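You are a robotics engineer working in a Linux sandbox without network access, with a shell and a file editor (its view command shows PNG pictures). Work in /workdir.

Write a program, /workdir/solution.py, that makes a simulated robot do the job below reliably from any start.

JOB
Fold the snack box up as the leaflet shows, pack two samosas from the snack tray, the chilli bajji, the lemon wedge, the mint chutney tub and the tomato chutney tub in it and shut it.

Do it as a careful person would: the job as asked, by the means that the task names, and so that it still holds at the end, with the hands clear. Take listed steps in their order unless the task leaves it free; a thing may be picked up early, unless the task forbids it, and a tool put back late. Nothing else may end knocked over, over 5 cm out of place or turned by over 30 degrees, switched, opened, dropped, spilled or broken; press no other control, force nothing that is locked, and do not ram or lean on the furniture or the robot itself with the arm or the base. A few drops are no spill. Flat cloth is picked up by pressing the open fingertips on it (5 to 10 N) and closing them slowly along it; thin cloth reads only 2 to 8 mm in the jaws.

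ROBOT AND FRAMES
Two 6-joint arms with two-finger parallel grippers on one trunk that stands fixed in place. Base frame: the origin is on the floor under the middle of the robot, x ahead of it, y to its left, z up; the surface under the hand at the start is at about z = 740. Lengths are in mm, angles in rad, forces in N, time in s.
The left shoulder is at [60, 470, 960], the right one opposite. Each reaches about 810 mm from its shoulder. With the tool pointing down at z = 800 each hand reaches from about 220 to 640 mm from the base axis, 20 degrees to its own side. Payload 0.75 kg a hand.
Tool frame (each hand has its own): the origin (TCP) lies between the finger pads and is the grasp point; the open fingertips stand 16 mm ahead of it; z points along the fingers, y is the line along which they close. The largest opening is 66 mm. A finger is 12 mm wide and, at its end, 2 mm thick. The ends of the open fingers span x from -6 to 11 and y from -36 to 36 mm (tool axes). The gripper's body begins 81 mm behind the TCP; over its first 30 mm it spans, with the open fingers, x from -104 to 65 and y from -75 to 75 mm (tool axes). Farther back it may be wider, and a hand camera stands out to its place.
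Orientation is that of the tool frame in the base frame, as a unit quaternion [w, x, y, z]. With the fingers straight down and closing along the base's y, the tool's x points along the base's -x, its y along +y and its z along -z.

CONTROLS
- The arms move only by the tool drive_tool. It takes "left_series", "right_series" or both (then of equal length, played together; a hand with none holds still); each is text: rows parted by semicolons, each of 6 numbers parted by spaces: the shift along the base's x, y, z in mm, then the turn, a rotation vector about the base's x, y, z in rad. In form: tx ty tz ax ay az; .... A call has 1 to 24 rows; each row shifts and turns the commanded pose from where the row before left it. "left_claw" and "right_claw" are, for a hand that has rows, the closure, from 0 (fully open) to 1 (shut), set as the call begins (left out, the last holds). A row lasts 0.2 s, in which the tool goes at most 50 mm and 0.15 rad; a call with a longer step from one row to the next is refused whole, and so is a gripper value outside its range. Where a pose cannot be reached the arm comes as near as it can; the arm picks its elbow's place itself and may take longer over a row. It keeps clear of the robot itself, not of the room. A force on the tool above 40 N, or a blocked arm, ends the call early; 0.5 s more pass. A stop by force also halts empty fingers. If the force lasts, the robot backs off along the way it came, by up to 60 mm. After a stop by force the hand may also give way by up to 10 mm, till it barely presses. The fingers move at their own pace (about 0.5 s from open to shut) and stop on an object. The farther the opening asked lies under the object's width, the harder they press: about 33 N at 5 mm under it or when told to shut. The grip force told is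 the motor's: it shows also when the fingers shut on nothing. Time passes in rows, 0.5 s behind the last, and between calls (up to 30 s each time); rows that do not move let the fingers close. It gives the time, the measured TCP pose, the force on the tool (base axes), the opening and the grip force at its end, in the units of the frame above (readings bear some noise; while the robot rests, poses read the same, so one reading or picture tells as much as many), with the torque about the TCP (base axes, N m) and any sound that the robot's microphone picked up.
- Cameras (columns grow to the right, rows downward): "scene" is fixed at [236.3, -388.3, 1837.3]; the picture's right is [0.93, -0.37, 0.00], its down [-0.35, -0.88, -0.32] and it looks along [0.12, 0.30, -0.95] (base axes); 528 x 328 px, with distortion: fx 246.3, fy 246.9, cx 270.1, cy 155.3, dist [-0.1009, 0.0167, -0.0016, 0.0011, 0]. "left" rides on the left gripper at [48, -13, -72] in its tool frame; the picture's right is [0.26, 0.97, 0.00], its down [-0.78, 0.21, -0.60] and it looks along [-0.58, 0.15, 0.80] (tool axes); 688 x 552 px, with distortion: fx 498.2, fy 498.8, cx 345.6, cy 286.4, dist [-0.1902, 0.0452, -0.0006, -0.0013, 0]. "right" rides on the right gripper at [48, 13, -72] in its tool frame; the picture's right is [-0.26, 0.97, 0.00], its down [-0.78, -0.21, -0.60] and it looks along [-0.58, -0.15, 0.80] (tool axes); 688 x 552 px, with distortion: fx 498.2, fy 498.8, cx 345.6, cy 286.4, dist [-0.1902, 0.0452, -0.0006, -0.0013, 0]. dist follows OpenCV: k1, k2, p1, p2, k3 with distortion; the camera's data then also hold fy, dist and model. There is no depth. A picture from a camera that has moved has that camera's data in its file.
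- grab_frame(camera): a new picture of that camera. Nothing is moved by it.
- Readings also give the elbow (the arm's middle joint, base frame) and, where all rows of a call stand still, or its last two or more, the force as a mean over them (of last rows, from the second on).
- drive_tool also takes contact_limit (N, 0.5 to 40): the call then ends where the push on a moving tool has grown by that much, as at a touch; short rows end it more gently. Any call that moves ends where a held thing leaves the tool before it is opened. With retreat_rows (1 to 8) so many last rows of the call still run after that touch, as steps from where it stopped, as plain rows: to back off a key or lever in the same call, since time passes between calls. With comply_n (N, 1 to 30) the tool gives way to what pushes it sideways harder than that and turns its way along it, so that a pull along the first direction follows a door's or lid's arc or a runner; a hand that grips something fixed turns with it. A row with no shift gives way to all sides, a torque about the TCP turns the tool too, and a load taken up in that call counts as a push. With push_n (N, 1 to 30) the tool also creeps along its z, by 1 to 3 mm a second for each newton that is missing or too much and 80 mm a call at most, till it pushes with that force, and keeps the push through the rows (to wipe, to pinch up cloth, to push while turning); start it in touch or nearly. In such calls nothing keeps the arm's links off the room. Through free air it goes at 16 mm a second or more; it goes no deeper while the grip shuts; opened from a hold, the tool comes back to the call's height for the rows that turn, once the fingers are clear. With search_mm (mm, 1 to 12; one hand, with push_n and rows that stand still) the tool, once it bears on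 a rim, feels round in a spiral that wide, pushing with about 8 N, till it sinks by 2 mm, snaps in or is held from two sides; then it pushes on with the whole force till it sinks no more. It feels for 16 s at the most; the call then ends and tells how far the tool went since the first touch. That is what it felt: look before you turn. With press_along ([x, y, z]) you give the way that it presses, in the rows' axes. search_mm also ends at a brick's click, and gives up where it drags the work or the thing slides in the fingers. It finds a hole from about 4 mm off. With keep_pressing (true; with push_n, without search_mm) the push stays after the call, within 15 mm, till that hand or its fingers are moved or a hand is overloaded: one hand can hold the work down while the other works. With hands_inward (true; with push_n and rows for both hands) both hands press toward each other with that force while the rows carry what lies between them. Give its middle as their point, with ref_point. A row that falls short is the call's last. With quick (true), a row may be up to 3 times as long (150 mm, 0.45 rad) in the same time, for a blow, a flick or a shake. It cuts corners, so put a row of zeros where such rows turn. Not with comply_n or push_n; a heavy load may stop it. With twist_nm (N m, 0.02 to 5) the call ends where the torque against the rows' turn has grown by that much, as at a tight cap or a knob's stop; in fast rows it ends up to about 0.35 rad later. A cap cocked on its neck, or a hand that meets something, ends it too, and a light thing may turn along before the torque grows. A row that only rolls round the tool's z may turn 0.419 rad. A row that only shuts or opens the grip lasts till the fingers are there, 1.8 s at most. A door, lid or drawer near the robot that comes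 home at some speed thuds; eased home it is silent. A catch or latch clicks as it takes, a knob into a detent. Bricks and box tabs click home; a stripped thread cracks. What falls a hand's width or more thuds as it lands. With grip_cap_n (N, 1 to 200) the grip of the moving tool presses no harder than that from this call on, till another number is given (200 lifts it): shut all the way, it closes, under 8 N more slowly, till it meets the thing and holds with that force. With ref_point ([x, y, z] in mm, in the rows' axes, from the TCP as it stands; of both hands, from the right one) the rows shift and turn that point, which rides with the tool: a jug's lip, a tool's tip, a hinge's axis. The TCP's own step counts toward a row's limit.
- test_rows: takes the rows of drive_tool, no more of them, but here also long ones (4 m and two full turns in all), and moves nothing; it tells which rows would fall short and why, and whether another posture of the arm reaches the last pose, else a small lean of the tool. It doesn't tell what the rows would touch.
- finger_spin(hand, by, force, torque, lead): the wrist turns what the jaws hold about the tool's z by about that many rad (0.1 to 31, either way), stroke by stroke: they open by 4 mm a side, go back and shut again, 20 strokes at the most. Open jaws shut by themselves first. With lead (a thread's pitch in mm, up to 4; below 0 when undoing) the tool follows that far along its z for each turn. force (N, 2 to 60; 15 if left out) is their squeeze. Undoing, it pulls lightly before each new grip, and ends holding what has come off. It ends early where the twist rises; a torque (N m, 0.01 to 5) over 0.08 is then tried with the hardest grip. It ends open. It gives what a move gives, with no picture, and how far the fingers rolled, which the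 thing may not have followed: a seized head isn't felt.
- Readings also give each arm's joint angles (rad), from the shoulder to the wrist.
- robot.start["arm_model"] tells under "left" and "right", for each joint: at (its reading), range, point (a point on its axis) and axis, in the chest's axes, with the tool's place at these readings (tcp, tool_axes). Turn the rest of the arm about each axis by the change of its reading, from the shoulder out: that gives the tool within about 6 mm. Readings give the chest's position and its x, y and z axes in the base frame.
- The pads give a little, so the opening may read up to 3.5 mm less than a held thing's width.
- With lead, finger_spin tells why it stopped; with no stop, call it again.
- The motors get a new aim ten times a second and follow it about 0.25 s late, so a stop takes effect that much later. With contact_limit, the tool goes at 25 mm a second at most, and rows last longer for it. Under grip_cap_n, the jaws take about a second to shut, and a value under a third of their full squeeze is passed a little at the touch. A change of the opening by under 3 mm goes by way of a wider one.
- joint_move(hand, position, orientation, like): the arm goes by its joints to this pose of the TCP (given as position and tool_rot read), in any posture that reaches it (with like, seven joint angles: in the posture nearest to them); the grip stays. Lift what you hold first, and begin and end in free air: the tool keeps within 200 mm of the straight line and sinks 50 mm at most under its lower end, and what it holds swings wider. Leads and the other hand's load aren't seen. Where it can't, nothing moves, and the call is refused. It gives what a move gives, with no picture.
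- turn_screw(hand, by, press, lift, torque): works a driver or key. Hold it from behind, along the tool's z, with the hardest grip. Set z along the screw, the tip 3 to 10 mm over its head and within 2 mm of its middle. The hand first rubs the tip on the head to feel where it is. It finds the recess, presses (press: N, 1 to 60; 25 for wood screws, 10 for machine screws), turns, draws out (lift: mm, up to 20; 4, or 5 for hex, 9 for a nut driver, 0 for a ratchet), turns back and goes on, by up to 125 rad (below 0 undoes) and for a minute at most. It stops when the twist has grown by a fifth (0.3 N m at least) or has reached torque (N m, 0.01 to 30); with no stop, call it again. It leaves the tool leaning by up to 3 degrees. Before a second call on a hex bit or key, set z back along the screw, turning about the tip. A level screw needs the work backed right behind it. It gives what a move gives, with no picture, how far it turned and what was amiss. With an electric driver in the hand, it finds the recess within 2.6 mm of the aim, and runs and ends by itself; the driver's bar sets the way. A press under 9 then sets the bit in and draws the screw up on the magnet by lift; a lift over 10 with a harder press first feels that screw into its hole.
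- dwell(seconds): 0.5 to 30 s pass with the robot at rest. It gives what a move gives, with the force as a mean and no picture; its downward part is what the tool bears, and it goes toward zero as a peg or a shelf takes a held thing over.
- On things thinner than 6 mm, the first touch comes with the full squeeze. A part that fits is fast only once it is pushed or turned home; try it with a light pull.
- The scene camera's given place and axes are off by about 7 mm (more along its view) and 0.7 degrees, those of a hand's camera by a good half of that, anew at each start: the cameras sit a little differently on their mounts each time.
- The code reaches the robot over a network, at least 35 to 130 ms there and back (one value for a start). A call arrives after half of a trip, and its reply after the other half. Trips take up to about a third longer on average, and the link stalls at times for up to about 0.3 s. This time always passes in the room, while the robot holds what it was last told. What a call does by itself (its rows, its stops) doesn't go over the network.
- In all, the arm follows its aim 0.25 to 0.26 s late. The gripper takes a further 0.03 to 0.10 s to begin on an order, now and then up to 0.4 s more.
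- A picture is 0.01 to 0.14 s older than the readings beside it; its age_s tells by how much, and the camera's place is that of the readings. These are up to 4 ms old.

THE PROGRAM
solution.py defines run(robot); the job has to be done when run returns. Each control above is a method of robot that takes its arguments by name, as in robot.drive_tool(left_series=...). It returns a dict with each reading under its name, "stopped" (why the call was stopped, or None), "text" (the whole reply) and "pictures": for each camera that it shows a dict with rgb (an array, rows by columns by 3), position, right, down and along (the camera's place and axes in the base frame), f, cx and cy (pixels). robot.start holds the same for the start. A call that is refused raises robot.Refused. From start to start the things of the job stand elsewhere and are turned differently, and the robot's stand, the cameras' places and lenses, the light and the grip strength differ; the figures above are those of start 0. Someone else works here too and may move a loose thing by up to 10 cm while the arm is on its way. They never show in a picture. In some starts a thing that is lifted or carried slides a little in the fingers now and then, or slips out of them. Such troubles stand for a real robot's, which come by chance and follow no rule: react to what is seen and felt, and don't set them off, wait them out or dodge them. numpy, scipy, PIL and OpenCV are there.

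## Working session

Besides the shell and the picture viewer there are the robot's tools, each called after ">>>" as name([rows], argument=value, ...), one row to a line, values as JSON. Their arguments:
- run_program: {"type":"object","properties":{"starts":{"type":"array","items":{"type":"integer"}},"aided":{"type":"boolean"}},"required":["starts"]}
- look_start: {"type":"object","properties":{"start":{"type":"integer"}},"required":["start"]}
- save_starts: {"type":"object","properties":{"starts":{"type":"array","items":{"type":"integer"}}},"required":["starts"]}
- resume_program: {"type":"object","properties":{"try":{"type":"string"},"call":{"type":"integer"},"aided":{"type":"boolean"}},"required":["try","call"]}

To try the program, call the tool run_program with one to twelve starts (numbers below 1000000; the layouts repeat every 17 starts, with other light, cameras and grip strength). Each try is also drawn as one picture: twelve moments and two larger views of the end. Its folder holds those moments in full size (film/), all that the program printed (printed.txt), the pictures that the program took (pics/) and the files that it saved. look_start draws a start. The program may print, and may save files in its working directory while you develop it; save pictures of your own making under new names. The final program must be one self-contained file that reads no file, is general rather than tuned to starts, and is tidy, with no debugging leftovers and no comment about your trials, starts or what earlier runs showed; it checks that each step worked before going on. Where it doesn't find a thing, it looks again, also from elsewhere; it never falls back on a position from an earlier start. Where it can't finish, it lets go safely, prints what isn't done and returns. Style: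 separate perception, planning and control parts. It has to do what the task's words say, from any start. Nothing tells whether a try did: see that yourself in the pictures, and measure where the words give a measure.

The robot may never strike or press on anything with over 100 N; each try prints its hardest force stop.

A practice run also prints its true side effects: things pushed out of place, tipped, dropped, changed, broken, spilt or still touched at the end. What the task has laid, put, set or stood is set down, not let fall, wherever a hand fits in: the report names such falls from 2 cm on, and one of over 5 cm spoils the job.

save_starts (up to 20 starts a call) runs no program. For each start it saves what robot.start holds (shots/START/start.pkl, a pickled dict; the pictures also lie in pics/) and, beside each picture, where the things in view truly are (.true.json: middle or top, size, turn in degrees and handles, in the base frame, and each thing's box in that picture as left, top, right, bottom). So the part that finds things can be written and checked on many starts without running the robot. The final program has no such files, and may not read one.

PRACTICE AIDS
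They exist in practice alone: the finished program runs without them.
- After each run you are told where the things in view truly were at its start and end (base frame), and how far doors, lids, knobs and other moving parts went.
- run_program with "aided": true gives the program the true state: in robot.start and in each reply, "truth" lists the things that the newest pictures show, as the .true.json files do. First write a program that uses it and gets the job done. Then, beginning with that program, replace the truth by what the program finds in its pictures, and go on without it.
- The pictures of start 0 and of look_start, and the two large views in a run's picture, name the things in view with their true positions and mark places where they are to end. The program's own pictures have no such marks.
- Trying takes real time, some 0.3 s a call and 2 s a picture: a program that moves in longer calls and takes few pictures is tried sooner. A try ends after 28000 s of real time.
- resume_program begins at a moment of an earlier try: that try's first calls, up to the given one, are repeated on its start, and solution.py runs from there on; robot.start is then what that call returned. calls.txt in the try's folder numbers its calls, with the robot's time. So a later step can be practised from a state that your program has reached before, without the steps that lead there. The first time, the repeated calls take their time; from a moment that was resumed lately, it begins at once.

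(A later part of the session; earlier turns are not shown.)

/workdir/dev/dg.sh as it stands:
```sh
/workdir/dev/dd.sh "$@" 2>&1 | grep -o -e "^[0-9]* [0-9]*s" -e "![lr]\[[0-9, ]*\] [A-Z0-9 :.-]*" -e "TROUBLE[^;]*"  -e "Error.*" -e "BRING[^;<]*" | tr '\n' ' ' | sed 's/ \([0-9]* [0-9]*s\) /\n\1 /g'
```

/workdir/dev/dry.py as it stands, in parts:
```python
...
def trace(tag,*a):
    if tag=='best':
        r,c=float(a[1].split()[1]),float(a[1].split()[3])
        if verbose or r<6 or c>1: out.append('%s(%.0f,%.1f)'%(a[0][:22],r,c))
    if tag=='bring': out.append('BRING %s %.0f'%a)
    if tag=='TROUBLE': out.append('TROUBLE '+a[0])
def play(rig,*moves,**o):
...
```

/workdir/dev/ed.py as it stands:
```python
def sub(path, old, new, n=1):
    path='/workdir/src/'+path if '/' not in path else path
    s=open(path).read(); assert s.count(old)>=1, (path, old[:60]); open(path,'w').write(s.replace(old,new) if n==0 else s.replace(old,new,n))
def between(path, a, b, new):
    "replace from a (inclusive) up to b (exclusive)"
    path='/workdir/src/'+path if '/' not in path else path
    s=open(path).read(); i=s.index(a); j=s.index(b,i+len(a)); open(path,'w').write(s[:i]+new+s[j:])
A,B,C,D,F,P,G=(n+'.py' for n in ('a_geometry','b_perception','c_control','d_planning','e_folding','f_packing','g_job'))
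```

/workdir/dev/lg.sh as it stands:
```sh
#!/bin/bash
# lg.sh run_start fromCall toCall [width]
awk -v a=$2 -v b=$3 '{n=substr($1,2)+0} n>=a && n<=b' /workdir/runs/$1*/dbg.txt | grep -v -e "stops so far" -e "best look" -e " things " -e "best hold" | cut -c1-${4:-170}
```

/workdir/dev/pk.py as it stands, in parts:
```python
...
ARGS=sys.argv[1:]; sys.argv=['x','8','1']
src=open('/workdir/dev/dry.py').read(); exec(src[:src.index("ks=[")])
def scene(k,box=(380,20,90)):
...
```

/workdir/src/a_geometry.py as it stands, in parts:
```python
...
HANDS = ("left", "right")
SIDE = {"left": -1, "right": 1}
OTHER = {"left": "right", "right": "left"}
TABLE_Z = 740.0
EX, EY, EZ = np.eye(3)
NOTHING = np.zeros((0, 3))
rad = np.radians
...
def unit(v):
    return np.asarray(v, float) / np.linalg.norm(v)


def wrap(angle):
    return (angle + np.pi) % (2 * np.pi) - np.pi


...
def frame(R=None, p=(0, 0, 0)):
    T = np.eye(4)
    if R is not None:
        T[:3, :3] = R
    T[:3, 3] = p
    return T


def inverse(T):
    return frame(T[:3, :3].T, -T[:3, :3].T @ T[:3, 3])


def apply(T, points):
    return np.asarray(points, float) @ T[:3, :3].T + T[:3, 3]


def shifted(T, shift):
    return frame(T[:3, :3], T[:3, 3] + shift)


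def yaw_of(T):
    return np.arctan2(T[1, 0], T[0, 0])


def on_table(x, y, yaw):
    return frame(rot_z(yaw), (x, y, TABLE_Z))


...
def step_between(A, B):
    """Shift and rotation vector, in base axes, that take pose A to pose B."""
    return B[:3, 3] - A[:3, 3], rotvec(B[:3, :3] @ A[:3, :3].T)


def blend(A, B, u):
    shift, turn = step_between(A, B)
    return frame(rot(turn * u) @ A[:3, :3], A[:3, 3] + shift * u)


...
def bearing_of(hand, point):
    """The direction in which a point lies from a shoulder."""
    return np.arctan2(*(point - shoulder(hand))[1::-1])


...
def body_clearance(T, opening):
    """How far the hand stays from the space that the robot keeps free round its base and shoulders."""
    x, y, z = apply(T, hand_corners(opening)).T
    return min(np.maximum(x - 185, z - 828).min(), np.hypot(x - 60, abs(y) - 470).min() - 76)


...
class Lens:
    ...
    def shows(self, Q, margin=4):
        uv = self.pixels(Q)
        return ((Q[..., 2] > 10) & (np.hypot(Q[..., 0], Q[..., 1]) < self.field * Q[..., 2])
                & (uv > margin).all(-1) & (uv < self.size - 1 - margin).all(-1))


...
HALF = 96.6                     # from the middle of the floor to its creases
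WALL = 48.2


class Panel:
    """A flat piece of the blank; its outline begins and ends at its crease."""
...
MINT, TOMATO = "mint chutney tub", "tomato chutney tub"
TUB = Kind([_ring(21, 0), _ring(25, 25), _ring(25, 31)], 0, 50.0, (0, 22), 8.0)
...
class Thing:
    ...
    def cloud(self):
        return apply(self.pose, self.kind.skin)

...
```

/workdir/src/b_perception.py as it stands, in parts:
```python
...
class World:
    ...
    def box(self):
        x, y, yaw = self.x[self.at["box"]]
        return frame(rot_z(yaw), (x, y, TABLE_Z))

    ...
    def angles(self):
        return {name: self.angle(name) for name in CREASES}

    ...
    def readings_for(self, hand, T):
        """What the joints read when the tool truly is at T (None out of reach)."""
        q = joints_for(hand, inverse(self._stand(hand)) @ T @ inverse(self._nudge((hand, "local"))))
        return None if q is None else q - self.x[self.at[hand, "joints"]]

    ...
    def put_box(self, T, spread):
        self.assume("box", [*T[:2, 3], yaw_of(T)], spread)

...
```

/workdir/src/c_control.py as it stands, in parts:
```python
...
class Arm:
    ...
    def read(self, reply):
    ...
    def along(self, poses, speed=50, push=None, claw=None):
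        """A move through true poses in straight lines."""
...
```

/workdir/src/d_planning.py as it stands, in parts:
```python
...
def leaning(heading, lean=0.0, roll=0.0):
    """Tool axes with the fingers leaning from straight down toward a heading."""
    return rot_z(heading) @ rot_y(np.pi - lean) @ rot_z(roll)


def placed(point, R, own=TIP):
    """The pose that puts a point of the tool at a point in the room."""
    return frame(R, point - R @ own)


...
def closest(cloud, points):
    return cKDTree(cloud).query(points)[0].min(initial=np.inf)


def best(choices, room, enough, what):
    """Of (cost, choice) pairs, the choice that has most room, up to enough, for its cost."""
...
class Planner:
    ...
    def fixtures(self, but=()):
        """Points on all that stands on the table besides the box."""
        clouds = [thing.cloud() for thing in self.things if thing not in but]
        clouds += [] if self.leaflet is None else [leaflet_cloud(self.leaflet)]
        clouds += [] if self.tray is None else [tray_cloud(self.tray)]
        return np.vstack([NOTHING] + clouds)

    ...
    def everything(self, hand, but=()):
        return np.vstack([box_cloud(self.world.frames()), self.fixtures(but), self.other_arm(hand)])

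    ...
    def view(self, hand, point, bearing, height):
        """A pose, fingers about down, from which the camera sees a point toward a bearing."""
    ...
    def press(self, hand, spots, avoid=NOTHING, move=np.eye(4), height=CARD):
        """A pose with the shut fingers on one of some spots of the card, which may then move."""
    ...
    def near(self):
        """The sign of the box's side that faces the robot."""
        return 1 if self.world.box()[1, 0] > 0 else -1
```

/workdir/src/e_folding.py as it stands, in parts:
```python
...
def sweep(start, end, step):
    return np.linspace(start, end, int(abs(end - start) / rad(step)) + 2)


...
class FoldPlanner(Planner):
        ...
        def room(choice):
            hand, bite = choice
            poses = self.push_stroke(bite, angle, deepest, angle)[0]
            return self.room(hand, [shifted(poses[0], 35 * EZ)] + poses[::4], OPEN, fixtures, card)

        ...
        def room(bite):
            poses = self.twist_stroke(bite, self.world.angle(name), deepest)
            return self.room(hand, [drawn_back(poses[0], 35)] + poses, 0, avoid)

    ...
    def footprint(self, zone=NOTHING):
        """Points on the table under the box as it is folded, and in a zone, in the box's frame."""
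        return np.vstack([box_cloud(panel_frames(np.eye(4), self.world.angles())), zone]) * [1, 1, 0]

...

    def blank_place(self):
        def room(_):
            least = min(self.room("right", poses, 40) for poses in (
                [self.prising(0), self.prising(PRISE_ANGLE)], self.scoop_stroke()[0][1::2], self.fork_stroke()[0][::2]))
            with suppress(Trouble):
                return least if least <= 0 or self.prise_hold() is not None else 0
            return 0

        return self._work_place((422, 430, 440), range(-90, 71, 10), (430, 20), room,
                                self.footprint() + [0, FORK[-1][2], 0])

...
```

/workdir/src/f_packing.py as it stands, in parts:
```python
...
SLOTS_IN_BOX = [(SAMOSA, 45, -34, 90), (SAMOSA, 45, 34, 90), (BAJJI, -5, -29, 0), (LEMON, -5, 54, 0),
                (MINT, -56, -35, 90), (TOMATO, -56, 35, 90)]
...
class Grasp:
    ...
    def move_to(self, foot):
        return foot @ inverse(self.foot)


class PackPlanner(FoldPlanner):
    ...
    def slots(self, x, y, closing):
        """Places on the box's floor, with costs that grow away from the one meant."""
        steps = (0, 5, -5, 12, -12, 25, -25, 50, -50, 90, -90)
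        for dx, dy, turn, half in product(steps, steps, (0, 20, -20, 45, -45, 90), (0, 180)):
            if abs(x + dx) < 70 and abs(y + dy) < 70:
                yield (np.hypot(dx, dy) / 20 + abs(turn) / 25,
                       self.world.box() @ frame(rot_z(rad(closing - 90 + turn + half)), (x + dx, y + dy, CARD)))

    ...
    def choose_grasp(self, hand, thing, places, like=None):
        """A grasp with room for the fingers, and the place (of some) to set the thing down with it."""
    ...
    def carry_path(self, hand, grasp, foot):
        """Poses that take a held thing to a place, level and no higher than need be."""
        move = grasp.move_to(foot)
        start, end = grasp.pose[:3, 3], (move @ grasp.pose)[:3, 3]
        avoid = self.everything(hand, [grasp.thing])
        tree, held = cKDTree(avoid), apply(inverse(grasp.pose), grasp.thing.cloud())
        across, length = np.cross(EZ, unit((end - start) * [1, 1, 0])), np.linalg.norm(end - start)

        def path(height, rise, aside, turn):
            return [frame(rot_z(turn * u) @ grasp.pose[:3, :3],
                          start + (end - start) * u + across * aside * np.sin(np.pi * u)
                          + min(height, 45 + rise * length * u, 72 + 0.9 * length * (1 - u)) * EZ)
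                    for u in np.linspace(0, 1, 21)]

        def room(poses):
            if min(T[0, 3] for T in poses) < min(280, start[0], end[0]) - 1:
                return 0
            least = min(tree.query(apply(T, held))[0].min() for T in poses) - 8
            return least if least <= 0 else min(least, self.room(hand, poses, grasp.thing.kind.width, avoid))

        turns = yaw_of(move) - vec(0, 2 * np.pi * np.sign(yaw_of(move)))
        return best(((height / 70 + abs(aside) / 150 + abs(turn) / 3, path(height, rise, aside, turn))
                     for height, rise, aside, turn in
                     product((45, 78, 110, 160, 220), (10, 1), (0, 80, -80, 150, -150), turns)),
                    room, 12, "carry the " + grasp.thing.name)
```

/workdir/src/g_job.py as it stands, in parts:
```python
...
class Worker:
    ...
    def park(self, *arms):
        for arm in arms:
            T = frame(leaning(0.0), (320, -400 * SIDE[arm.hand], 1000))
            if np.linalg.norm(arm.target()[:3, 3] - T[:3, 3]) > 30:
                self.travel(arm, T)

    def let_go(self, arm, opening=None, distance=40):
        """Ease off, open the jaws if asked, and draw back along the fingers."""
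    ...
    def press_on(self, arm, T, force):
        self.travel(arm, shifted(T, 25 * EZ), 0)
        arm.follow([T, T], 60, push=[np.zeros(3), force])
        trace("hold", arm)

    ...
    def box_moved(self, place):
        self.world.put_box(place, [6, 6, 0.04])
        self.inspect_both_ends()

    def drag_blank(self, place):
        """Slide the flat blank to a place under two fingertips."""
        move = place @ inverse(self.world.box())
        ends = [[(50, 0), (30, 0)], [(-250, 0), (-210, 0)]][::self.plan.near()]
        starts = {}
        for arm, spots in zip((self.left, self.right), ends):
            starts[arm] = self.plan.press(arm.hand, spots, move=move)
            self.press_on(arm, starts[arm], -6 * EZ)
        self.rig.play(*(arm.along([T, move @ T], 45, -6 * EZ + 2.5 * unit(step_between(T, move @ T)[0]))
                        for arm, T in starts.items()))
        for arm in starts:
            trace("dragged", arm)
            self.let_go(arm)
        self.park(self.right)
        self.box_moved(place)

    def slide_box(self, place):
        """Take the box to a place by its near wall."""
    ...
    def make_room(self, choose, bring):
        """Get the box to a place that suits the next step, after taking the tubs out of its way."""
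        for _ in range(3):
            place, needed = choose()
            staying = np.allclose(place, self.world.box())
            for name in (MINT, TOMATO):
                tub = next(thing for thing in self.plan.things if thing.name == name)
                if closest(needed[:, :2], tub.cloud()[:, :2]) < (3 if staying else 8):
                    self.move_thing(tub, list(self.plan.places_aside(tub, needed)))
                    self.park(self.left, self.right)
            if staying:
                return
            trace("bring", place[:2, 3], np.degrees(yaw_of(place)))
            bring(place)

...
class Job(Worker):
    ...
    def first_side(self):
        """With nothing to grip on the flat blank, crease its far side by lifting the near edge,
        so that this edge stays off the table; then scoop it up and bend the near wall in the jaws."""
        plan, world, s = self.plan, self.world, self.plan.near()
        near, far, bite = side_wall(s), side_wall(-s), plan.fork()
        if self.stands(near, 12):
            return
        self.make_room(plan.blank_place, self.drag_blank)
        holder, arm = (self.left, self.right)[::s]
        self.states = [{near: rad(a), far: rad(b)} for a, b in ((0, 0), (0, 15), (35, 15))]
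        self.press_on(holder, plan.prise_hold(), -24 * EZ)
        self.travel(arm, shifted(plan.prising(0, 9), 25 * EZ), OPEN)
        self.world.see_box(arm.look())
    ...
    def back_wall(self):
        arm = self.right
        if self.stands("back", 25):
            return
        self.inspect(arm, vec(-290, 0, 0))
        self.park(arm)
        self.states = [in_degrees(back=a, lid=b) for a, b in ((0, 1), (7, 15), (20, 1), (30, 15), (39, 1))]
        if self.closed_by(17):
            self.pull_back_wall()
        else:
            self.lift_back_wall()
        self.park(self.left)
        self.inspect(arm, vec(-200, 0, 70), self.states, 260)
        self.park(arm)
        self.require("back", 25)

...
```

```bash
cd /workdir && grep -n "^class \|^def \|    def " src/b_perception.py | tr '\n' ';' | cut -c1-2500; echo; grep -n "    def covered" -A24 src/b_perception.py; grep -n "^class Sighting" -A36 src/b_perception.py; grep -n "^def find_box" -A42 src/b_perception.py; sed -n 422,470p src/b_perception.py
```

```text
7:class View:;10:    def __init__(self, camera, picture, q=None, opening=OPEN):;24:def sample(image, pixels, order=1):;28:def strongest_steps(response, count):;39:def nominal_mount(hand):;47:def finger_edges(opening):;51:        def at(x, y, z):;64:def outline_samples(spacing):;85:class World:;90:    def __init__(self, scene_picture):;94:    def forget(self):;113:    def _nudge(self, key):;117:    def _stand(self, hand):;121:    def box(self):;125:    def angle(self, name):;128:    def angles(self):;131:    def frames(self, **angles):;135:    def spread(self, key):;138:    def tool(self, hand, q):;143:    def readings_for(self, hand, T):;148:    def mount(self, hand):;152:    def camera(self, view):;160:    def assume(self, key, value, spread):;167: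    def put_box(self, T, spread):;171:    def supposing(self, box=None, **angles):;183:    def loosen(self, key, spread):;186:    def jostle(self):;192:    def _arm_moved(self, view):;206:    def _camera_jacobian(self, view, points, gradient):;210:        def rigid(key, centre, axes):;226:    def _box_jacobian(self, frames, panels, points, gradient):;241:    def _fit(self, measure, widest, guess=0.0):;268:    def _across(view, Q, along, outward):;280:    def see_fingers(self, views):;288:        def measure(_, reach):;305:        def contrast(shift):;316:    def covered(self, view):;329:    def _box_edges(self, view, frames):;360:    def see_box(self, *views, states=({},)):;381:    def _misplaced(self, view):;391:    def _fit_box(self, view):;395:        def measure(P0, reach):;434:class Sighting:;437:    def __init__(self, edges, agree):;445:    def share(self):;448:    def support(self):;452:    def fails(self):;456:def find_box(world, view, yaws):;464:    def draw(yaw):;481:def plan_view(world, view, image, height, cell, middle=(500, 0), size=(900, 1500)):;490:def best_match(evidence, X, Y, yaws, draw, half):;502:def pattern_axes(yaw, half, cell):;508:def find_leaflet(world, views):;517:    def draw(yaw):;525:def find_tray(world, views, food):;536:    def draw(yaw):;544:def things_coloured(red, yellow):;555:def colour_patches(view):;573:def fit_thing(name, C, rays, hidden):;582:    def reach(directions):;592:    def pose(v):;595:    def misses(v):;606:def find_things(world, view):;

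316:    def covered(self, view):
317-        """Mask of the part of a picture that the robot itself covers."""
318-        if view.camera == "scene":
319-            return view.hidden
320-        mask = np.zeros(view.light.shape, np.uint8)
321-        to_camera = inverse(self.mount(view.camera))
322-        for s in (-1, 1):
323-            corners = FINGER * [1, s, 1] + [0, s * view.opening / 2, 0]
324-            pairs = (corners[:, None] + corners[None]).reshape(-1, 3) / 2
325-            uv = view.lens.pixels(apply(to_camera, pairs))
326-            cv2.fillConvexPoly(mask, cv2.convexHull(np.clip(uv, -2000, 2000).astype(np.int32)), 1)
327-        return cv2.dilate(mask, np.ones((9, 9)))
328-
329-    def _box_edges(self, view, frames):
330-        """The edges that this view should show, each on the face turned to the camera."""
331-        C = self.camera(view)
332-        eye = C[:3, 3]
333-        points, outward, along = (np.zeros((len(EDGE_PANEL), 3)) for _ in range(3))
334-        facing = np.zeros(len(EDGE_PANEL))
335-        for name, T in frames.items():
336-            rows = EDGE_PANEL == name
337-            count = rows.sum()
338-            height = apply(inverse(T), eye)[2] - CARD / 2
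339-            points[rows] = apply(T, np.c_[EDGE_PLACE[rows], np.full(count, CARD * (height > 0))])
340-            outward[rows] = np.c_[EDGE_OUT[rows], np.zeros(count)] @ T[:3, :3].T
434:class Sighting:
435-    """How many of the box's edge points a picture should show, and how many it does."""
436-
437-    def __init__(self, edges, agree):
438-        self.edges, self.agree = edges, agree  # trace
439-        self.sought = self.found = self.faint_sought = self.faint_found = 0
440-        if edges is not None:
441-            plain, faint = edges["clear"] & ~edges["on_card"], edges["clear"] & edges["on_card"]
442-            self.sought, self.found = plain.sum(), (plain & agree).sum()
443-            self.faint_sought, self.faint_found = faint.sum(), (faint & agree).sum()
444-
445-    def share(self):
446-        return self.found / (self.sought + 1)
447-
448-    def support(self):
449-        """Edges that are seen against other card are faint, and count less."""
450-        return 3 * self.found - 2 * self.sought + 0.8 * self.faint_found - 0.4 * self.faint_sought
451-
452-    def fails(self):
453-        return self.sought >= 20 and self.share() < 0.55
454-
455-
456-def find_box(world, view, yaws):
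457-    """How well the box, folded as it is, fits the scene picture, and its coarse pose."""
458-    cell, half = 5.0, 84
459-    tan, seen, X, Y = plan_view(world, view, view.tan, TABLE_Z + CARD, cell, (450, 0), (1400, 1800))
460-    low, high = np.percentile(tan[seen & (abs(X - 450) < 220) & (abs(Y) < 420)], [15, 94])
461-    evidence = np.clip((tan - (low + high) / 2) / (high - low) * 4, -1, 1) * seen
462-    eye = world.camera(view)[:3, 3] - world.box()[:3, 3]
463-
464-    def draw(yaw):
465-        shape = np.zeros((2 * half + 1,) * 2, np.uint8)
466-        for name, T in panel_frames(frame(rot_z(yaw)), world.angles()).items():
467-            corners = apply(T, np.c_[PANELS[name].outline, np.zeros(len(PANELS[name].outline))])
468-            corners = (eye + (corners - eye) * eye[2] / (eye[2] - corners[:, 2:]))[:, :2] / cell + half
469-            cv2.fillPoly(shape, [np.round(corners * 16).astype(np.int32)], 1, shift=4)
470-        ring = cv2.dilate(shape, np.ones((9, 9))) - shape
456:def find_box(world, view, yaws):
457-    """How well the box, folded as it is, fits the scene picture, and its coarse pose."""
458-    cell, half = 5.0, 84
459-    tan, seen, X, Y = plan_view(world, view, view.tan, TABLE_Z + CARD, cell, (450, 0), (1400, 1800))
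460-    low, high = np.percentile(tan[seen & (abs(X - 450) < 220) & (abs(Y) < 420)], [15, 94])
461-    evidence = np.clip((tan - (low + high) / 2) / (high - low) * 4, -1, 1) * seen
462-    eye = world.camera(view)[:3, 3] - world.box()[:3, 3]
463-
464-    def draw(yaw):
465-        shape = np.zeros((2 * half + 1,) * 2, np.uint8)
466-        for name, T in panel_frames(frame(rot_z(yaw)), world.angles()).items():
467-            corners = apply(T, np.c_[PANELS[name].outline, np.zeros(len(PANELS[name].outline))])
468-            corners = (eye + (corners - eye) * eye[2] / (eye[2] - corners[:, 2:]))[:, :2] / cell + half
469-            cv2.fillPoly(shape, [np.round(corners * 16).astype(np.int32)], 1, shift=4)
470-        ring = cv2.dilate(shape, np.ones((9, 9))) - shape
471-        return 1.3 * shape - cv2.erode(shape, np.ones((9, 9))) - 1.3 * ring
472-
473-    return best_match(evidence.astype(np.float32), X, Y, yaws, draw, half)
474-
475-
476-# ---- food, tubs, tray and leaflet ----------------------------------------------------
477-
478-COMPASS = _ring(1, 0, 24)[:, :2]
479-
480-
481-def plan_view(world, view, image, height, cell, middle=(500, 0), size=(900, 1500)):
482-    """A map of a picture as if seen from straight above, and the places of its cells."""
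483-    X, Y = np.meshgrid(*(np.arange(m - s / 2, m + s / 2, cell) for m, s in zip(middle, size)))
484-    Q = apply(inverse(world.camera(view)), np.stack([X, Y, np.full(X.shape, height)], -1))
485-    uv = view.lens.pixels(Q)
486-    seen = view.lens.shows(Q, 1) & (sample(world.covered(view), uv, 0) == 0)
487-    return sample(image, uv).astype(np.float32), seen, X, Y
488-
489-
490-def best_match(evidence, X, Y, yaws, draw, half):
491-    """The score and the pose at which a pattern, drawn for each yaw, fits a map best."""
492-    best = (-np.inf, None)
493-    for yaw in yaws:
494-        template = draw(yaw).astype(np.float32)
495-        score = cv2.matchTemplate(evidence, template / abs(template).sum(), cv2.TM_CCORR)
496-        row, col = np.unravel_index(score.argmax(), score.shape)
497-        if score[row, col] > best[0]:
498-            best = score[row, col], frame(rot_z(yaw), (X[0, col + half], Y[row + half, 0], TABLE_Z))
        for widen, guess in [(0, 0.0), (2.5, 0.0)] + [(2.5, 1.5 * doubt * draw) for draw in draws]:
            self.x, self.P = x0.copy(), P0 + np.diag((widen * doubt) ** 2)
            sighting = Sighting(*self._fit(measure, 10 if view.camera == "scene" else 60, guess))
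            tried.append((sighting.share() - 0.08 * (widen > 0), self.x, self.P, sighting))
            if sighting.share() > 0.75 or sighting.sought < 12:
                break
        _, self.x, self.P, sighting = max(tried, key=lambda one: one[0])
        if sighting.share() < 0.55:
            self.x, self.P = x0, P0
        return sighting


class Sighting:
    """How many of the box's edge points a picture should show, and how many it does."""

    def __init__(self, edges, agree):
        self.edges, self.agree = edges, agree  # trace
        self.sought = self.found = self.faint_sought = self.faint_found = 0
        if edges is not None:
            plain, faint = edges["clear"] & ~edges["on_card"], edges["clear"] & edges["on_card"]
            self.sought, self.found = plain.sum(), (plain & agree).sum()
            self.faint_sought, self.faint_found = faint.sum(), (faint & agree).sum()

    def share(self):
        return self.found / (self.sought + 1)

    def support(self):
        """Edges that are seen against other card are faint, and count less."""
        return 3 * self.found - 2 * self.sought + 0.8 * self.faint_found - 0.4 * self.faint_sought

    def fails(self):
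        return self.sought >= 20 and self.share() < 0.55


def find_box(world, view, yaws):
    """How well the box, folded as it is, fits the scene picture, and its coarse pose."""
    cell, half = 5.0, 84
    tan, seen, X, Y = plan_view(world, view, view.tan, TABLE_Z + CARD, cell, (450, 0), (1400, 1800))
    low, high = np.percentile(tan[seen & (abs(X - 450) < 220) & (abs(Y) < 420)], [15, 94])
    evidence = np.clip((tan - (low + high) / 2) / (high - low) * 4, -1, 1) * seen
    eye = world.camera(view)[:3, 3] - world.box()[:3, 3]

    def draw(yaw):
        shape = np.zeros((2 * half + 1,) * 2, np.uint8)
        for name, T in panel_frames(frame(rot_z(yaw)), world.angles()).items():
            corners = apply(T, np.c_[PANELS[name].outline, np.zeros(len(PANELS[name].outline))])
            corners = (eye + (corners - eye) * eye[2] / (eye[2] - corners[:, 2:]))[:, :2] / cell + half
            cv2.fillPoly(shape, [np.round(corners * 16).astype(np.int32)], 1, shift=4)
        ring = cv2.dilate(shape, np.ones((9, 9))) - shape
```

```bash
cd /workdir && sed -n 341,359p src/b_perception.py; sed -n 7,22p src/b_perception.py; bash dev/lg.sh 067_start36 0 40 150 | head -30; cat dev/dd.sh
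```

```text
            along[rows] = np.cross(T[:3, 2], outward[rows])
            facing[rows] = abs(height) / np.linalg.norm(points[rows] - eye, axis=1)
        Q = apply(inverse(C), points)
        ok = view.lens.shows(Q) & (facing > 0.12)
        ok[ok] = ray_hits(frames, eye, (points - 0.3 * outward - eye)[ok]).min(0) > 1 - 2 / Q[ok, 2]
        if not ok.any():
            return None
        R = C[:3, :3]
        uv, normal, gradient = self._across(view, Q[ok], along[ok] @ R, outward[ok] @ R)
        per_mm = view.lens.focal[0] / Q[ok, 2]
        beyond = view.lens.rays(uv + normal * np.where(EDGE_CREASED[ok], 1.2 * per_mm, 3 * per_mm + 1)[:, None])
        on_card = np.isfinite(ray_hits(frames, eye, beyond @ R.T).min(0))
        further = view.lens.rays(uv + normal * 6 * per_mm[:, None])
        keep = ~EDGE_CREASED[ok] | ~(on_card | np.isfinite(ray_hits(frames, eye, further @ R.T).min(0)))
        edges = dict(panels=EDGE_PANEL[ok], points=points[ok], uv=uv, normal=normal,
                     gradient=gradient @ R.T, on_card=on_card, weight=EDGE_WEIGHT[ok],
                     noise=np.hypot(0.4, np.where(on_card | EDGE_CREASED[ok], 0.8, 0.4) * per_mm))
        return {key: value[keep] for key, value in edges.items()} if keep.any() else None

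class View:
    """One picture, with the maps that the fits use."""

    def __init__(self, camera, picture, q=None, opening=OPEN):
        self.camera, self.q, self.opening = camera, q, opening
        self.lens = Lens(picture)
        self.rgb = np.asarray(picture["rgb"])
        smooth = cv2.GaussianBlur(self.rgb.astype(np.float32), (0, 0), 0.8)
        self.smooth = smooth
        self.tan = np.log((smooth[..., 0] + 25) / (smooth[..., 2] + 25))
        self.light = np.log(smooth.mean(2) + 25)
        size = 3 if camera == "scene" else 9
        dark = (smooth.max(2) < 62) & (self.tan < 0.3)
        dark = cv2.morphologyEx(dark.astype(np.uint8), cv2.MORPH_OPEN, np.ones((size, size)))
        self.hidden = cv2.dilate(dark, np.ones((size + 2, size + 2)))

[0] ==== STEP 0 find the blank wall 0 cpu 1
[2] look s 262/269 at 418 -21 80 err 0.0 0.0 -0.0  | 
[15] look l 113/113 at 420 -26 80 err -0.0 0.0 -0.0  | 
[15] look r 101/105 at 421 -26 80 err 0.0 -0.0 0.0  | 
[15] look l 60/60 at 420 -26 80 err 0.0 0.0 0.0  | 
[15] look r 47/49 at 420 -27 80 err 0.0 0.0 0.0  | 
[15] look l 127/134 at 420 -27 80 err 0.0 0.0 0.0  | 
[15] look r 95/95 at 417 -28 80 err 0.0 0.0 0.0  | 
[15] look l 89/89 at 416 -28 80 err 0.0 0.0 -0.0  | 
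[15] look r 78/81 at 417 -28 80 err 0.0 0.0 -0.0  | 
[24] tray [610.1 333.6] 138.0 [ 630. -100.]
[25] ==== STEP 2 fold the near side up wall 97 cpu 5
[25] best make room for the work room 9 cost 0.25
[25] bring [430.  20.] 90.0
[27] hold l [49.  1.  4.] lag [ 0.8 -0.8 -0.6] ex [ 0. -0. -6.] w 0.2 sq 20
[29] hold r [-250.    0.    5.] lag [ 0.  -0.4 -1.4] ex [ 2. -1. -9.] w 0.0 sq 20
[30] dragged l [101.   4.   5.] lag [-1.4  0.3 -0.8] ex [ 0. -2. -9.] w 0.2 sq 20
[32] dragged r [-198.  -51.    6.] lag [ 1.6  2.2 -1.7] ex [ 3. -2. -8.] w 0.0 sq 19
cd /workdir; export OMP_NUM_THREADS=1 OPENBLAS_NUM_THREADS=1; (python3 dev/dry.py ${2:-0,1,2,4,5,6,7,8} $1 > /tmp/d1 2>&1 &  python3 dev/dry.py ${3:-9,10,11,12,13,14,15,16} $1 > /tmp/d2 2>&1; wait); cat /tmp/d1 /tmp/d2 | cut -c1-900
```

```bash
cd /workdir && python - <<'E'
exec(open('dev/ed.py').read())
sub(A,'''WALL = 48.2
''','''WALL = 48.2
BLANK_MIDDLE = frame(p=(-84, 0, 0))
BLANK_RADIUS = 294.0            # of the circle round the flat blank
''')
sub(A,'''TABLE_Z = 740.0
''','''TABLE_Z = 740.0
DECK_X = 170.0                  # the front of the robot's deck, under which flat card can pass
''')
sub(A,'np.maximum(x - 185, z - 828)','np.maximum(x - DECK_X - 15, z - 828)')
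sub(B,'ok = view.lens.shows(Q) & (facing > 0.12)','ok = view.lens.shows(Q) & (facing > 0.12) & (points[:, 0] > DECK_X + 5)')
sub(F,'''    def blank_place(self):''','''    def askew(self):
        """How far the box has to be turned for its front to point to the left."""
        return wrap(np.pi / 2 - yaw_of(self.world.box()))

    def turning_place(self):
        """The next place for a blank that is being turned round, and the points that it sweeps."""
        here = self.world.box()
        if abs(self.askew()) < rad(25):
            return here, apply(here, self.footprint())
        middle = (here @ BLANK_MIDDLE)[:2, 3]
        fixed = self.fixtures([thing for thing in self.things if thing.kind is TUB])[:, :2]
        pivots = np.mgrid[290:441:10, -180:181:15].reshape(2, -1).T
        pivot = best(((np.linalg.norm(pivot - middle) / 200, pivot) for pivot in pivots),
                     lambda pivot: closest(fixed, [pivot]) - BLANK_RADIUS + 10, 25, "turn the blank round")
        turn = self.askew() / np.ceil(abs(self.askew()) / rad(55)) * (np.linalg.norm(pivot - middle) < 25)
        swept = [apply(on_table(*pivot, yaw_of(here) + angle) @ inverse(BLANK_MIDDLE), self.footprint())
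                 for angle in sweep(0, self.askew(), 10)]
        return on_table(*pivot, yaw_of(here) + turn) @ inverse(BLANK_MIDDLE), np.vstack(swept)

    def drag_way(self, hand, place):
        """The poses of a hand that slides the flat blank to a place, along with the other hand."""
        start, end = self.world.box() @ BLANK_MIDDLE, place @ BLANK_MIDDLE
        outward = -SIDE[hand] * blend(start, end, 0.5)[1, :2] * [145, 90]
        T = self.press(hand, [BLANK_MIDDLE[:2, 3] + share * outward for share in (1, 0.8)], move=end @ inverse(start))
        return [blend(start, end, u) @ inverse(start) @ T for u in np.linspace(0, 1, 5)]

    def blank_place(self):''')
between(G,'''        move = place @ inverse(self.world.box())
        ends = [[(50''','''        self.park(self.right)
        self.box_moved(place)

    def slide_box''','''        ways = {}
        for arm in self.arms.values():
            ways[arm] = self.plan.drag_way(arm.hand, place)
            self.press_on(arm, ways[arm][0], -6 * EZ)
        self.rig.play(*(arm.along(way, 45, -6 * EZ + 2.5 * unit(step_between(way[0], way[-1])[0]))
                        for arm, way in ways.items()))
        for arm in ways:
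            trace("dragged", arm)
            self.let_go(arm)
''')
sub(G,'''        for _ in range(3):
            place, needed = choose()''','''        for _ in range(5):
            place, needed = choose()''')
sub(G,'''        plan, world, s = self.plan, self.world, self.plan.near()
        near, far''','''        if abs(self.plan.askew()) > rad(45):
            self.make_room(self.plan.turning_place, self.drag_blank)
        plan, world, s = self.plan, self.world, self.plan.near()
        near, far''')
E
grep -n "tray \[" runs/*start3/dbg.txt runs/*start20/dbg.txt 2>/dev/null | tail -3; python dev/dry.py 3 17 -v | tr ';' '\n' | grep -v "look at" | tr '\n' ';' | cut -c1-5000
```

```text
3 1s  <2> turn the blank round(25,0.4); move the mint chutney (7,2.3); move the mint chutney (7,2.3); carry the mint chutney(12,1.6); BRING [ 350.7 -193.5] -61; hold the box down(20,0.1); hold the box down(19,0.1); turn the blank round(25,0.0); BRING [ 392.5 -135.5] -11; TROUBLE found no way to hold the box down [437, 211, 178];
```

```bash
cd /workdir && cat > dev/q9.py <<'E'
import sys; sys.argv=['dry','3','1']
exec(open('/workdir/dev/dry.py').read())
w=job.world; pl.things=[t for t in pl.things if t.name!=MINT]
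for yaw in (-61,-11,39):
    start=on_table(310,-120,rad(yaw)); end=on_table(310,-120,rad(yaw+50)); w.put_box(start@inverse(BLANK_MIDDLE),[1,1,.01]); move=end@inverse(start)
    for hand in HANDS:
      for sc in ([145,90],[145,120]):
        spot=-SIDE[hand]*blend(start,end,.5)[1,:2]*sc; point=apply(start,np.r_[spot,4]); r=[]
        for turn,lean,roll in product(rad([0,25,-25,45,-45]),rad([0,8,15,23,31,39]),rad(range(-135,181,45))):
            T=placed(point,leaning(bearing_of(hand,point)+turn,lean,roll)); T2=shifted(T,apply(move,point)-point)
            r.append((pl.room(hand,[T,move@T],0),pl.room(hand,[T,T2],0),*np.degrees([turn,lean,roll])))
        r=np.array(r); print(yaw,hand,point,apply(move,point),r[r[:,0].argmax()],r[r[:,1].argmax()],(r[:,:2]>15).sum(0))
E
python dev/q9.py
```

```text
3 0s 
-61 left [332.4 -10.2 744. ] [240.2 -32.3 744. ] [ 17.3   8.  -25.    0.  135. ] [-100.    26.2  -45.    31.   -45. ] [ 1 12]
-61 left [353.6   1.6 744. ] [244.9  -8.4 744. ] [ 23.8   8.  -25.    0.  135. ] [-31.   30.1 -45.   15.   90. ] [ 2 18]
-61 right [ 287.6 -229.8  744. ] [ 379.8 -207.7  744. ] [ 38.4  38.4 -45.    0.  -45. ] [ 38.4  38.4 -45.    0.  -45. ] [71 79]
-61 right [ 266.4 -241.6  744. ] [ 375.1 -231.6  744. ] [32.5 32.5 45.   0.  90. ] [32.5 32.5 45.   0.  90. ] [33 39]
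-11 left [361.1 -41.  744. ] [282.3 -30.1 744. ] [ 24.3  24.3 -45.   15.   90. ] [-100.    32.8  -45.    31.   135. ] [33 77]
-11 left [366.7 -12.4 744. ] [264.   -7.4 744. ] [ 17.8  17.8 -25.    8.  135. ] [-100.    36.7  -45.    23.  -135. ] [ 9 58]
-11 right [ 258.9 -199.   744. ] [ 337.7 -209.9  744. ] [28.2 28.2 45.  39.  45. ] [   2.9   38.5  -25.     0.  -135. ] [30 39]
-11 right [ 253.3 -227.6  744. ] [ 356.  -232.6  744. ] [26.2 26.2 45.  31.  45. ] [  -1.5   32.2  -25.     0.  -135. ] [ 8 14]
39 left [386.5  -7.3 744. ] [272.8  11.  744. ] [ 26.3  26.3   0.    8.  -45. ] [ -4.   34.1 -25.   15.  -90. ] [18 62]
39 left [378.2   2.9 744. ] [259.7  11.2 744. ] [ 21.2  21.2 -25.    0.  135. ] [-22.9  35.4 -45.   15.   45. ] [16 50]
39 right [ 233.5 -232.7  744. ] [ 347.2 -251.   744. ] [ 12.4  12.4  45.   23.  -90. ] [ 12.4  12.4  45.   23.  -90. ] [0 0]
39 right [ 241.8 -242.9  744. ] [ 360.3 -251.2  744. ] [ 12.3  12.3  45.   23.  -90. ] [-100.    24.3   45.     0.   -90. ] [0 4]
```

```bash
cd /workdir && python - <<'E'
exec(open('dev/ed.py').read())
between(F,'''        outward = -SIDE[hand] * blend(start''','''        return [blend(start, end, u)''','''        midway = blend(start, end, 0.5)
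        ahead, outward = max(0, 355 - midway[0, 3]) * midway[0, :2], -SIDE[hand] * midway[1, :2] * [145, 95]
        spots = [BLANK_MIDDLE[:2, 3] + np.clip(ahead + share * outward, (-170, -90), (170, 90)) for share in (1, 0.8)]
        T = self.press(hand, spots, move=end @ inverse(start))
''')
E
python dev/dry.py 3 17 -v | tr ';' '\n' | grep -v "look at" | tr '\n' ';' | cut -c1-5000
```

```text
3 20s  <2> turn the blank round(25,0.4); move the mint chutney (7,2.3); carry the mint chutney(12,1.6); BRING [ 350.7 -193.5] -61; hold the box down(20,0.1); hold the box down(19,0.1); turn the blank round(25,0.0); BRING [ 392.5 -135.5] -11; hold the box down(20,0.2); hold the box down(20,0.3); BRING [374.7 -66.4] 40; BRING [310. -36.] 90; hold the box down(14,0.6); hold the box down(9,0.3); hold the box down(12,0.5); hold the box down(10,0.5); hold the box down(13,0.3); make room for the work(9,0.5); BRING [430.   0.] 96; make room for the work(9,0.0) <3> push a side up(20,0.3); hold the box down(20,0.1); turn the front ear(12,0.0); hold the box down(20,0.5); turn the front ear(25,0.3); hold the box down(20,0.1) <5> make room for the work(9,0.4); BRING [380. -30.] 90; take hold of the box(26,0.0); make room for the work(9,0.0); get under the blank's (13,0.0); take hold of the box(23,0.2) <6> reach the front wall(30,0.0); hold the box down(20,0.3); BRING [380.  20.] 90; take hold of the box(26,0.0); make room for the work(9,0.0); turn the back ear(25,0.0); hold the box down(20,0.3); turn the back ear(23,0.3); get under the blank's (20,0.2); take hold of the box(26,0.3) <10> hold the box down(20,0.1); turn the wing(25,0.3); squeeze a wing(40,0.0); turn the wing(25,0.1); turn the flap(25,0.4) <11> move the samosa(7,0.0); carry the samosa(12,2.2); carry the samosa(12,2.6); carry the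 chilli bajji(12,1.5); carry the lemon wedge(12,1.5); move the mint chutney (7,0.0); TROUBLE found no way to carry the mint chutney tub [739, 246];
```

```bash
cd /workdir && cat > dev/q9.py <<'E'
import sys; sys.argv=['dry','3','14']
exec(open('/workdir/dev/dry.py').read())
w=job.world; print([(t.name[:4],t.place()) for t in pl.things])
th=[t for t in pl.things if t.name==MINT][0]
g,foot=pl.choose_grasp('right',th,list(pl.slots(*SLOTS_IN_BOX[4][1:])))
print(g.pose,foot[:3,3],np.degrees(yaw_of(g.move_to(foot))))
for T in (g.pose,shifted(g.pose,45*EZ),g.move_to(foot)@g.pose): print(w.readings_for('right',T),pl.room('right',[T],50))
E
python dev/q9.py
```

```text
3 20s  <2> move the mint chutney (7,2.3); carry the mint chutney(12,1.6); BRING [ 350.7 -193.5] -61; BRING [ 392.5 -135.5] -11; BRING [374.7 -66.4] 40; BRING [310. -36.] 90; BRING [430.   0.] 96 <5> BRING [380. -30.] 90 <8> BRING [380.  20.] 90 <11> carry the samosa(12,2.2) <12> carry the samosa(12,2.6) <13> carry the chilli bajji(12,1.5) <14> carry the lemon wedge(12,1.5)
[('toma', array([ 362., -452.,  740.])), ('mint', array([ 331., -538.,  740.])), ('samo', array([421. ,  65. , 742.9])), ('samo', array([353. ,  65. , 742.9])), ('chil', array([409. ,  15. , 742.9])), ('lemo', array([326. ,  15. , 742.9]))]
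[[  -1.    -0.     0.   334.5]
 [   0.     1.     0.  -538. ]
 [   0.     0.    -1.   764. ]
 [   0.     0.     0.     1. ]] [415.  -36.  742.9] 90.0
[-0.2  0.3  2.4  0.   0.5 -0.2] 27.730732173696822
[-0.2  0.1  2.4  0.   0.6 -0.2] 40.0
[ 0.9  1.   1.   0.   1.2 -0.7] 21.80340808863342
```

```bash
cd /workdir && cat >> dev/q9.py <<'E'
job.park(job.left)
_best=best
def best(choices,room,enough,what):
    ch=list(choices); print(what,sorted([(round(room(c),1),round(k,1)) for k,c in ch])[::-1][:12])
    for k,c in ch[::9]:
        print(round(k,1),[round(pl.room('right',[T],50)) for T in c[::2]], round(min(T[0,3] for T in c)))
    return _best(ch,room,enough,what)
try: pl.carry_path('right',g,foot)
except Trouble as e: print(e)
E
python dev/q9.py | tail -14
```

```text
carry the mint chutney tub [(0, np.float64(5.7)), (0, np.float64(5.7)), (0, np.float64(4.9)), (0, np.float64(4.9)), (0, np.float64(4.7)), (0, np.float64(4.7)), (0, np.float64(4.1)), (0, np.float64(4.1)), (0, np.float64(3.8)), (0, np.float64(3.8)), (0, np.float64(3.7)), (0, np.float64(3.7))]
1.2 [40, 40, 40, 40, 40, 40, 40, 40, 40, 40, 30] 334
3.2 [40, 40, 40, 40, 40, 37, -3, 40, 40, 39, 30] 334
2.2 [40, 40, 40, 40, 40, 40, 40, 40, 40, 39, 30] 334
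3.7 [40, 40, 40, 40, 30, -4, 40, 40, 40, 40, 34] 224
2.6 [40, 40, 40, 40, 36, 33, 40, 40, 40, 40, 34] 224
3.7 [40, 40, 40, 40, 40, 28, 7, 40, 40, 40, 34] 334
2.6 [40, 40, 40, 40, 40, 40, 40, 40, 40, 40, 34] 334
4.4 [40, 40, 40, 40, 40, -6, 39, 40, 40, 40, 34] 292
3.3 [40, 40, 40, 40, 40, 40, 40, 40, 40, 40, 34] 292
4.7 [40, 40, 40, 40, 40, 14, 21, 40, 40, 40, 34] 334
3.7 [40, 40, 40, 40, 40, 40, 40, 40, 40, 40, 34] 334
5.7 [40, 40, 40, 40, 40, 37, -3, 40, 40, 40, 34] 334
found no way to carry the mint chutney tub
```

```bash
cd /workdir && cat >> dev/q9.py <<'E'
def best(choices,room,enough,what):
    av=pl.everything('right',[g.thing]); tree=cKDTree(av); held=apply(inverse(g.pose),g.thing.cloud())
    for k,c in list(choices)[::2][20:]:
        if min(T[0,3] for T in c)>280: print(round(k,1),[round(tree.query(apply(T,held))[0].min()) for T in c[::2]],[round(pl.room('right',[T],50,av)) for T in c[::2]])
pl.carry_path('right',g,foot); print({k:round(np.degrees(v)) for k,v in w.angles().items()})
E
python dev/q9.py | tail -22
```

```text
3.1 [50, 80, 87, 119, 122, 85, 50, 14, 2, 13, 37] [40, 40, 40, 40, 40, 27, 4, -5, 4, 20, 34]
2.1 [50, 67, 80, 84, 97, 55, 16, 2, 16, 48, 37] [40, 40, 40, 40, 28, 4, -8, -12, 8, 34, 34]
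2.6 [50, 71, 84, 105, 87, 45, 7, 4, 24, 61, 37] [40, 40, 40, 40, 19, 4, -6, -12, 14, 37, 34]
2.6 [50, 66, 80, 92, 108, 65, 25, 3, 2, 27, 37] [40, 40, 40, 40, 38, 11, -8, -8, 1, 20, 34]
3.1 [50, 67, 87, 119, 122, 85, 50, 14, 2, 13, 37] [40, 40, 40, 40, 40, 27, 4, -5, 4, 20, 34]
2.8 [50, 130, 130, 133, 89, 39, 3, 5, 46, 50, 37] [40, 40, 40, 40, 40, 17, -8, -6, 32, 37, 34]
3.3 [50, 132, 132, 129, 77, 27, 2, 8, 43, 66, 37] [40, 40, 40, 40, 40, 23, 2, 2, 35, 40, 34]
3.3 [50, 129, 130, 138, 101, 51, 2, 2, 8, 31, 37] [40, 40, 40, 40, 40, 22, -3, 1, 9, 24, 34]
3.8 [50, 130, 134, 158, 115, 75, 37, 16, 3, 18, 37] [40, 40, 40, 40, 40, 40, 24, 8, 14, 24, 34]
2.8 [50, 67, 117, 133, 89, 39, 3, 5, 46, 50, 37] [40, 40, 40, 40, 40, 17, -8, -6, 32, 37, 34]
3.3 [50, 71, 120, 129, 77, 27, 2, 8, 43, 66, 37] [40, 40, 40, 40, 40, 23, 2, 2, 35, 40, 34]
3.3 [50, 66, 117, 138, 101, 51, 2, 2, 8, 31, 37] [40, 40, 40, 40, 40, 22, -3, 1, 9, 24, 34]
3.8 [50, 67, 122, 158, 115, 75, 37, 16, 3, 18, 37] [40, 40, 40, 40, 40, 40, 24, 8, 14, 24, 34]
3.7 [50, 190, 190, 149, 102, 56, 12, 5, 49, 50, 37] [40, 40, 40, 40, 40, 40, 16, 8, 32, 37, 34]
4.2 [50, 191, 190, 139, 92, 45, 8, 14, 45, 66, 37] [40, 40, 40, 40, 40, 40, 17, 14, 35, 40, 34]
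4.2 [50, 189, 190, 159, 113, 68, 21, 3, 10, 31, 37] [40, 40, 40, 40, 40, 40, 19, 13, 11, 24, 34]
4.7 [50, 190, 193, 167, 126, 90, 59, 32, 6, 18, 37] [40, 40, 40, 40, 40, 40, 40, 25, 15, 24, 34]
3.7 [50, 67, 117, 144, 102, 56, 12, 5, 49, 50, 37] [40, 40, 40, 40, 40, 40, 16, 8, 32, 37, 34]
4.2 [50, 71, 120, 134, 92, 45, 8, 14, 45, 66, 37] [40, 40, 40, 40, 40, 40, 17, 14, 35, 40, 34]
4.2 [50, 66, 117, 154, 113, 68, 21, 3, 10, 31, 37] [40, 40, 40, 40, 40, 40, 19, 13, 11, 24, 34]
4.7 [50, 67, 122, 163, 126, 90, 59, 32, 6, 18, 37] [40, 40, 40, 40, 40, 40, 40, 25, 15, 24, 34]
{'front': 90, 'top': 90, 'inner': 90, 'back': 38, 'lid': 15, 'flap': 57, 'side+': 90, 'front ear+': 90, 'back ear+': 90, 'wing+': 99, 'side-': 90, 'front ear-': 90, 'back ear-': 90, 'wing-': 99}
```

```bash
cd /workdir && python - <<'E'
exec(open('dev/ed.py').read())
sub(P,'def path(height, rise, aside, turn):','def path(height, rise, fall, aside, turn):')
sub(P,'72 + 0.9 * length','72 + fall * length')
between(P,'''        return best(((height / 70''','''                    room, 12, "carry''','''        return best(((height / 70 + fall - 0.9 + abs(aside) / 150 + abs(turn) / 3, path(height, rise, fall, aside, turn))
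                     for height, rise, fall, aside, turn in
                     product((45, 78, 110, 160, 220, 260), (10, 1), (0.9, 1.5, 2.5), (0, 80, -80, 150, -150), turns)),
''')
sub(G,'''((0, 1), (7, 15), (20, 1), (30, 15), (39, 1))]''','''((0, 1), (7, 15), (20, 1), (27, 15), (39, 4))]''')
E
sed -i 's/0,1,2,4,5,6,7,8/0,1,2,3,4,5,6,7/; s/9,10,11,12,13,14,15,16/8,9,10,11,12,13,14,15,16/' dev/dd.sh; time bash dev/dg.sh 17
```

```text
0 17s BRING [430.  30.] 90  BRING [365.  20.] 90 
1 18s BRING [430.  50.] 90  BRING [365.  30.] 90 
2 17s BRING [430.  20.] 90 
3 23s BRING [ 350.7 -193.5] -61 BRING [ 392.5 -135.5] -11 BRING [374.7 -66.4] 40 BRING [310. -36.] 90 BRING [430.   0.] 96  BRING [380. -30.] 90  BRING [380.  20.] 90 
4 18s BRING [430.  20.] 90 
5 17s BRING [430.  20.] 90 
6 16s BRING [430.  20.] 90 
7 18s BRING [430. -40.] 90  BRING [365. -50.] 90  BRING [380.  20.] 90 
8 16s BRING [380.  20.] 96 
9 20s BRING [430. -20.] 90  BRING [365. -50.] 90  BRING [380.  20.] 90 
10 16s BRING [365.  20.] 84 
11 16s BRING [430.  20.] 90 
12 20s BRING [422.   0.] 90 
13 17s BRING [430.  20.] 90  BRING [380.   0.] 90 
14 17s BRING [430.  10.] 90 
15 17s BRING [430.  20.] 90 
16 17s BRING [422.  60.] 90  BRING [380.  20.] 90  real	2m38.212s
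user	5m0.382s
sys	0m0.175s
```

```bash
cd /workdir && for r in 39 41; do echo == $r; grep -n -B9 -A3 "not between the jaws" runs/067_start$r/dbg.txt | grep -v -e "best look" -e "stops so" | cut -c1-150; done; echo == 44; bash dev/lg.sh 067_start44 190 225 170 | grep -v best; echo == 50; bash dev/lg.sh 067_start50 25 100 150 | grep -v best
```

```text
== 39
264-[486] look l 41/47 at 387 28 88 err 1.1 1.1 -0.7  | 
265-[486] things l lem 329 24 m0.3, sam 360 67 m0.5, sam 429 68 m0.6, chi 412 22 m0.7
266-[486] ==== STEP 15 pack a mint chutney tub wall 2223 cpu 35
267-[487] best move the mint chutney tub room 7 cost 0.00
268-[489] things r min 377 -493 m1.1, tom 484 -503 m1.0/0.7
269-[489] best move the mint chutney tub room 7 cost 0.02
270-[489] best carry the mint chutney tub room 12 cost 3.50
271-[495] gripped r [-522.   -4.    8.] lag [ 1.  -2.5  0.4] ex [ 1. -0.  1.] w 0.0 sq 0
272:[496] TROUBLE the mint chutney tub is not between the jaws
275-[507] look l 83/104 at 387 26 89 err -1.4 0.6 -0.2 b=34 wing+=96 bear-=88 | 
== 41
317-[525] look r 57/62 at 380 21 91 err -1.0 -1.4 0.2  | 
318-[525] things r sam 351 67 m0.4, sam 422 69 m0.4, chi 408 16 m0.8, min 417 -28 m1.8
319-[525] ==== STEP 16 pack a tomato chutney tub wall 2238 cpu 48
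320-[525] best move the tomato chutney tub room 7 cost 0.00
321-[527] things r tom 334 -574 m0.8
322-[527] best move the tomato chutney tub room 7 cost 0.02
323-[527] best carry the tomato chutney tub room 12 cost 3.67
324-[531] gripped r [-595.   57.    7.] lag [ 0.3 -2.1  1.1] ex [-0. -1.  2.] w 0.6 sq 0
325:[532] TROUBLE the tomato chutney tub is not between the jaws
328-[543] look l 93/106 at 381 21 91 err -1.2 -2.4 0.2 b=28 lid=11 wing+=98 | 
== 44
[200] look l 164/186 at 365 19 84 err 0.1 1.1 0.2 f=90 side-=90 fear-=90 | top=91 Rfear=90 inner=88
[200] look r 95/106 at 365 19 84 err 0.1 1.1 0.2  | 
[202] hold l [92.  1. 54.] lag [-0.7 -0.9 -1.8] ex [ -2.  -1. -16.] w 0.0 sq 26
[204] look r 38/71 at 365 19 84 err 0.1 1.1 0.2  | Rside=91 tilt 2
[204] TROUBLE the box does not look as expected
[218] look l 165/184 at 365 19 84 err 0.1 1.0 0.2  | 
[218] look r 98/108 at 365 19 84 err 0.1 1.0 0.2  | 
[220] hold l [92.  2. 53.] lag [-1.5 -1.8 -0.7] ex [ -1.  -1. -17.] w 0.0 sq 23
[222] look r 69/78 at 365 19 84 err 0.1 1.0 0.2  | 
== 50
[25] hold l [50.  1.  6.] lag [ 0.  -1.2 -2.6] ex [ -1.  -2. -11.] w 0.1 sq 17
[27] hold r [-250.    1.    3.] lag [ 0.  -1.4  1.2] ex [-2.  1. -3.] w 0.3 sq 17
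[28] dragged l [ 30. -55.   7.] lag [ 1.2  0.1 -3.1] ex [ -2.  -4. -10.] w 0.1 sq 18
[30] dragged r [-274.  -80.    2.] lag [5.7 3.1 1.4] ex [ 1. -1. -4.] w 0.3 sq 18
[39] look l 187/192 at 425 58 87 err -2.2 -1.2 0.2  | 
[39] look r 149/153 at 425 58 87 err -2.2 -1.2 0.2  | 
[41] hold l [  -2. -113.    6.] lag [ 0.3 -1.4 -2.5] ex [ -1.  -1. -26.] w 0.0 sq 18
[43] look r 73/74 at 425 59 87 err -1.9 -1.2 0.2  | 
[46] prised r [-33.  68. 125.] lag [1.9 2.2 2.8] ex [-0. -7.  0.] w 65.9 sq 0
[50] edge r [-45. 120.  26.] lag [-0.1  0.5 -0.5] ex [ 0. -0. -0.] w 65.9 sq 0
[55] forked r [-44.  89.  84.] lag [-1.1  0.8 -0.5] ex [-1.  0.  1.] w 12.3 sq 0
[59] bent r [-45. 148.  12.] lag [-0.   6.2 -2.6] ex [ 0.  2. -4.] w 13.8 sq 7
[61] look l 83/88 at 381 59 87 err -0.7 0.4 -0.0 side+=-10 side-=16 | Rside=66
[61] TROUBLE the side+ stands at only -10 degrees
[76] look l 172/181 at 391 58 86 err -1.5 -0.1 -0.0 side+=36 | 
[76] look r 107/116 at 391 58 86 err -1.5 -0.1 -0.0  | 
[76] ==== STEP 3 fold both sides up wall 397 cpu 9
[78] hold r [-65.   1.   4.] lag [ 0.4 -0.7 -0.1] ex [ -0.   0. -18.] w 0.0 sq 18
[80] look l 90/92 at 391 58 86 err -1.6 0.8 -0.1  | Lside=16 Rside=38
[84] pushed l [44. 37. 27.] lag [ 1.1 -3.4 -4.7] ex [ -2.  -5. -10.] w 66.0 sq 1
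[92] look l 110/118 at 391 58 86 err -1.8 1.1 0.8 side+=84 | Rfear=-12 Rside=87 Rbear=-12
[95] hold r [-31.   2.   3.] lag [ 0.8 -2.3  0.6] ex [  2.  -1. -21.] w 0.0 sq 18
[97] look l 78/92 at 391 57 86 err -1.4 -0.4 0.7  | 
```

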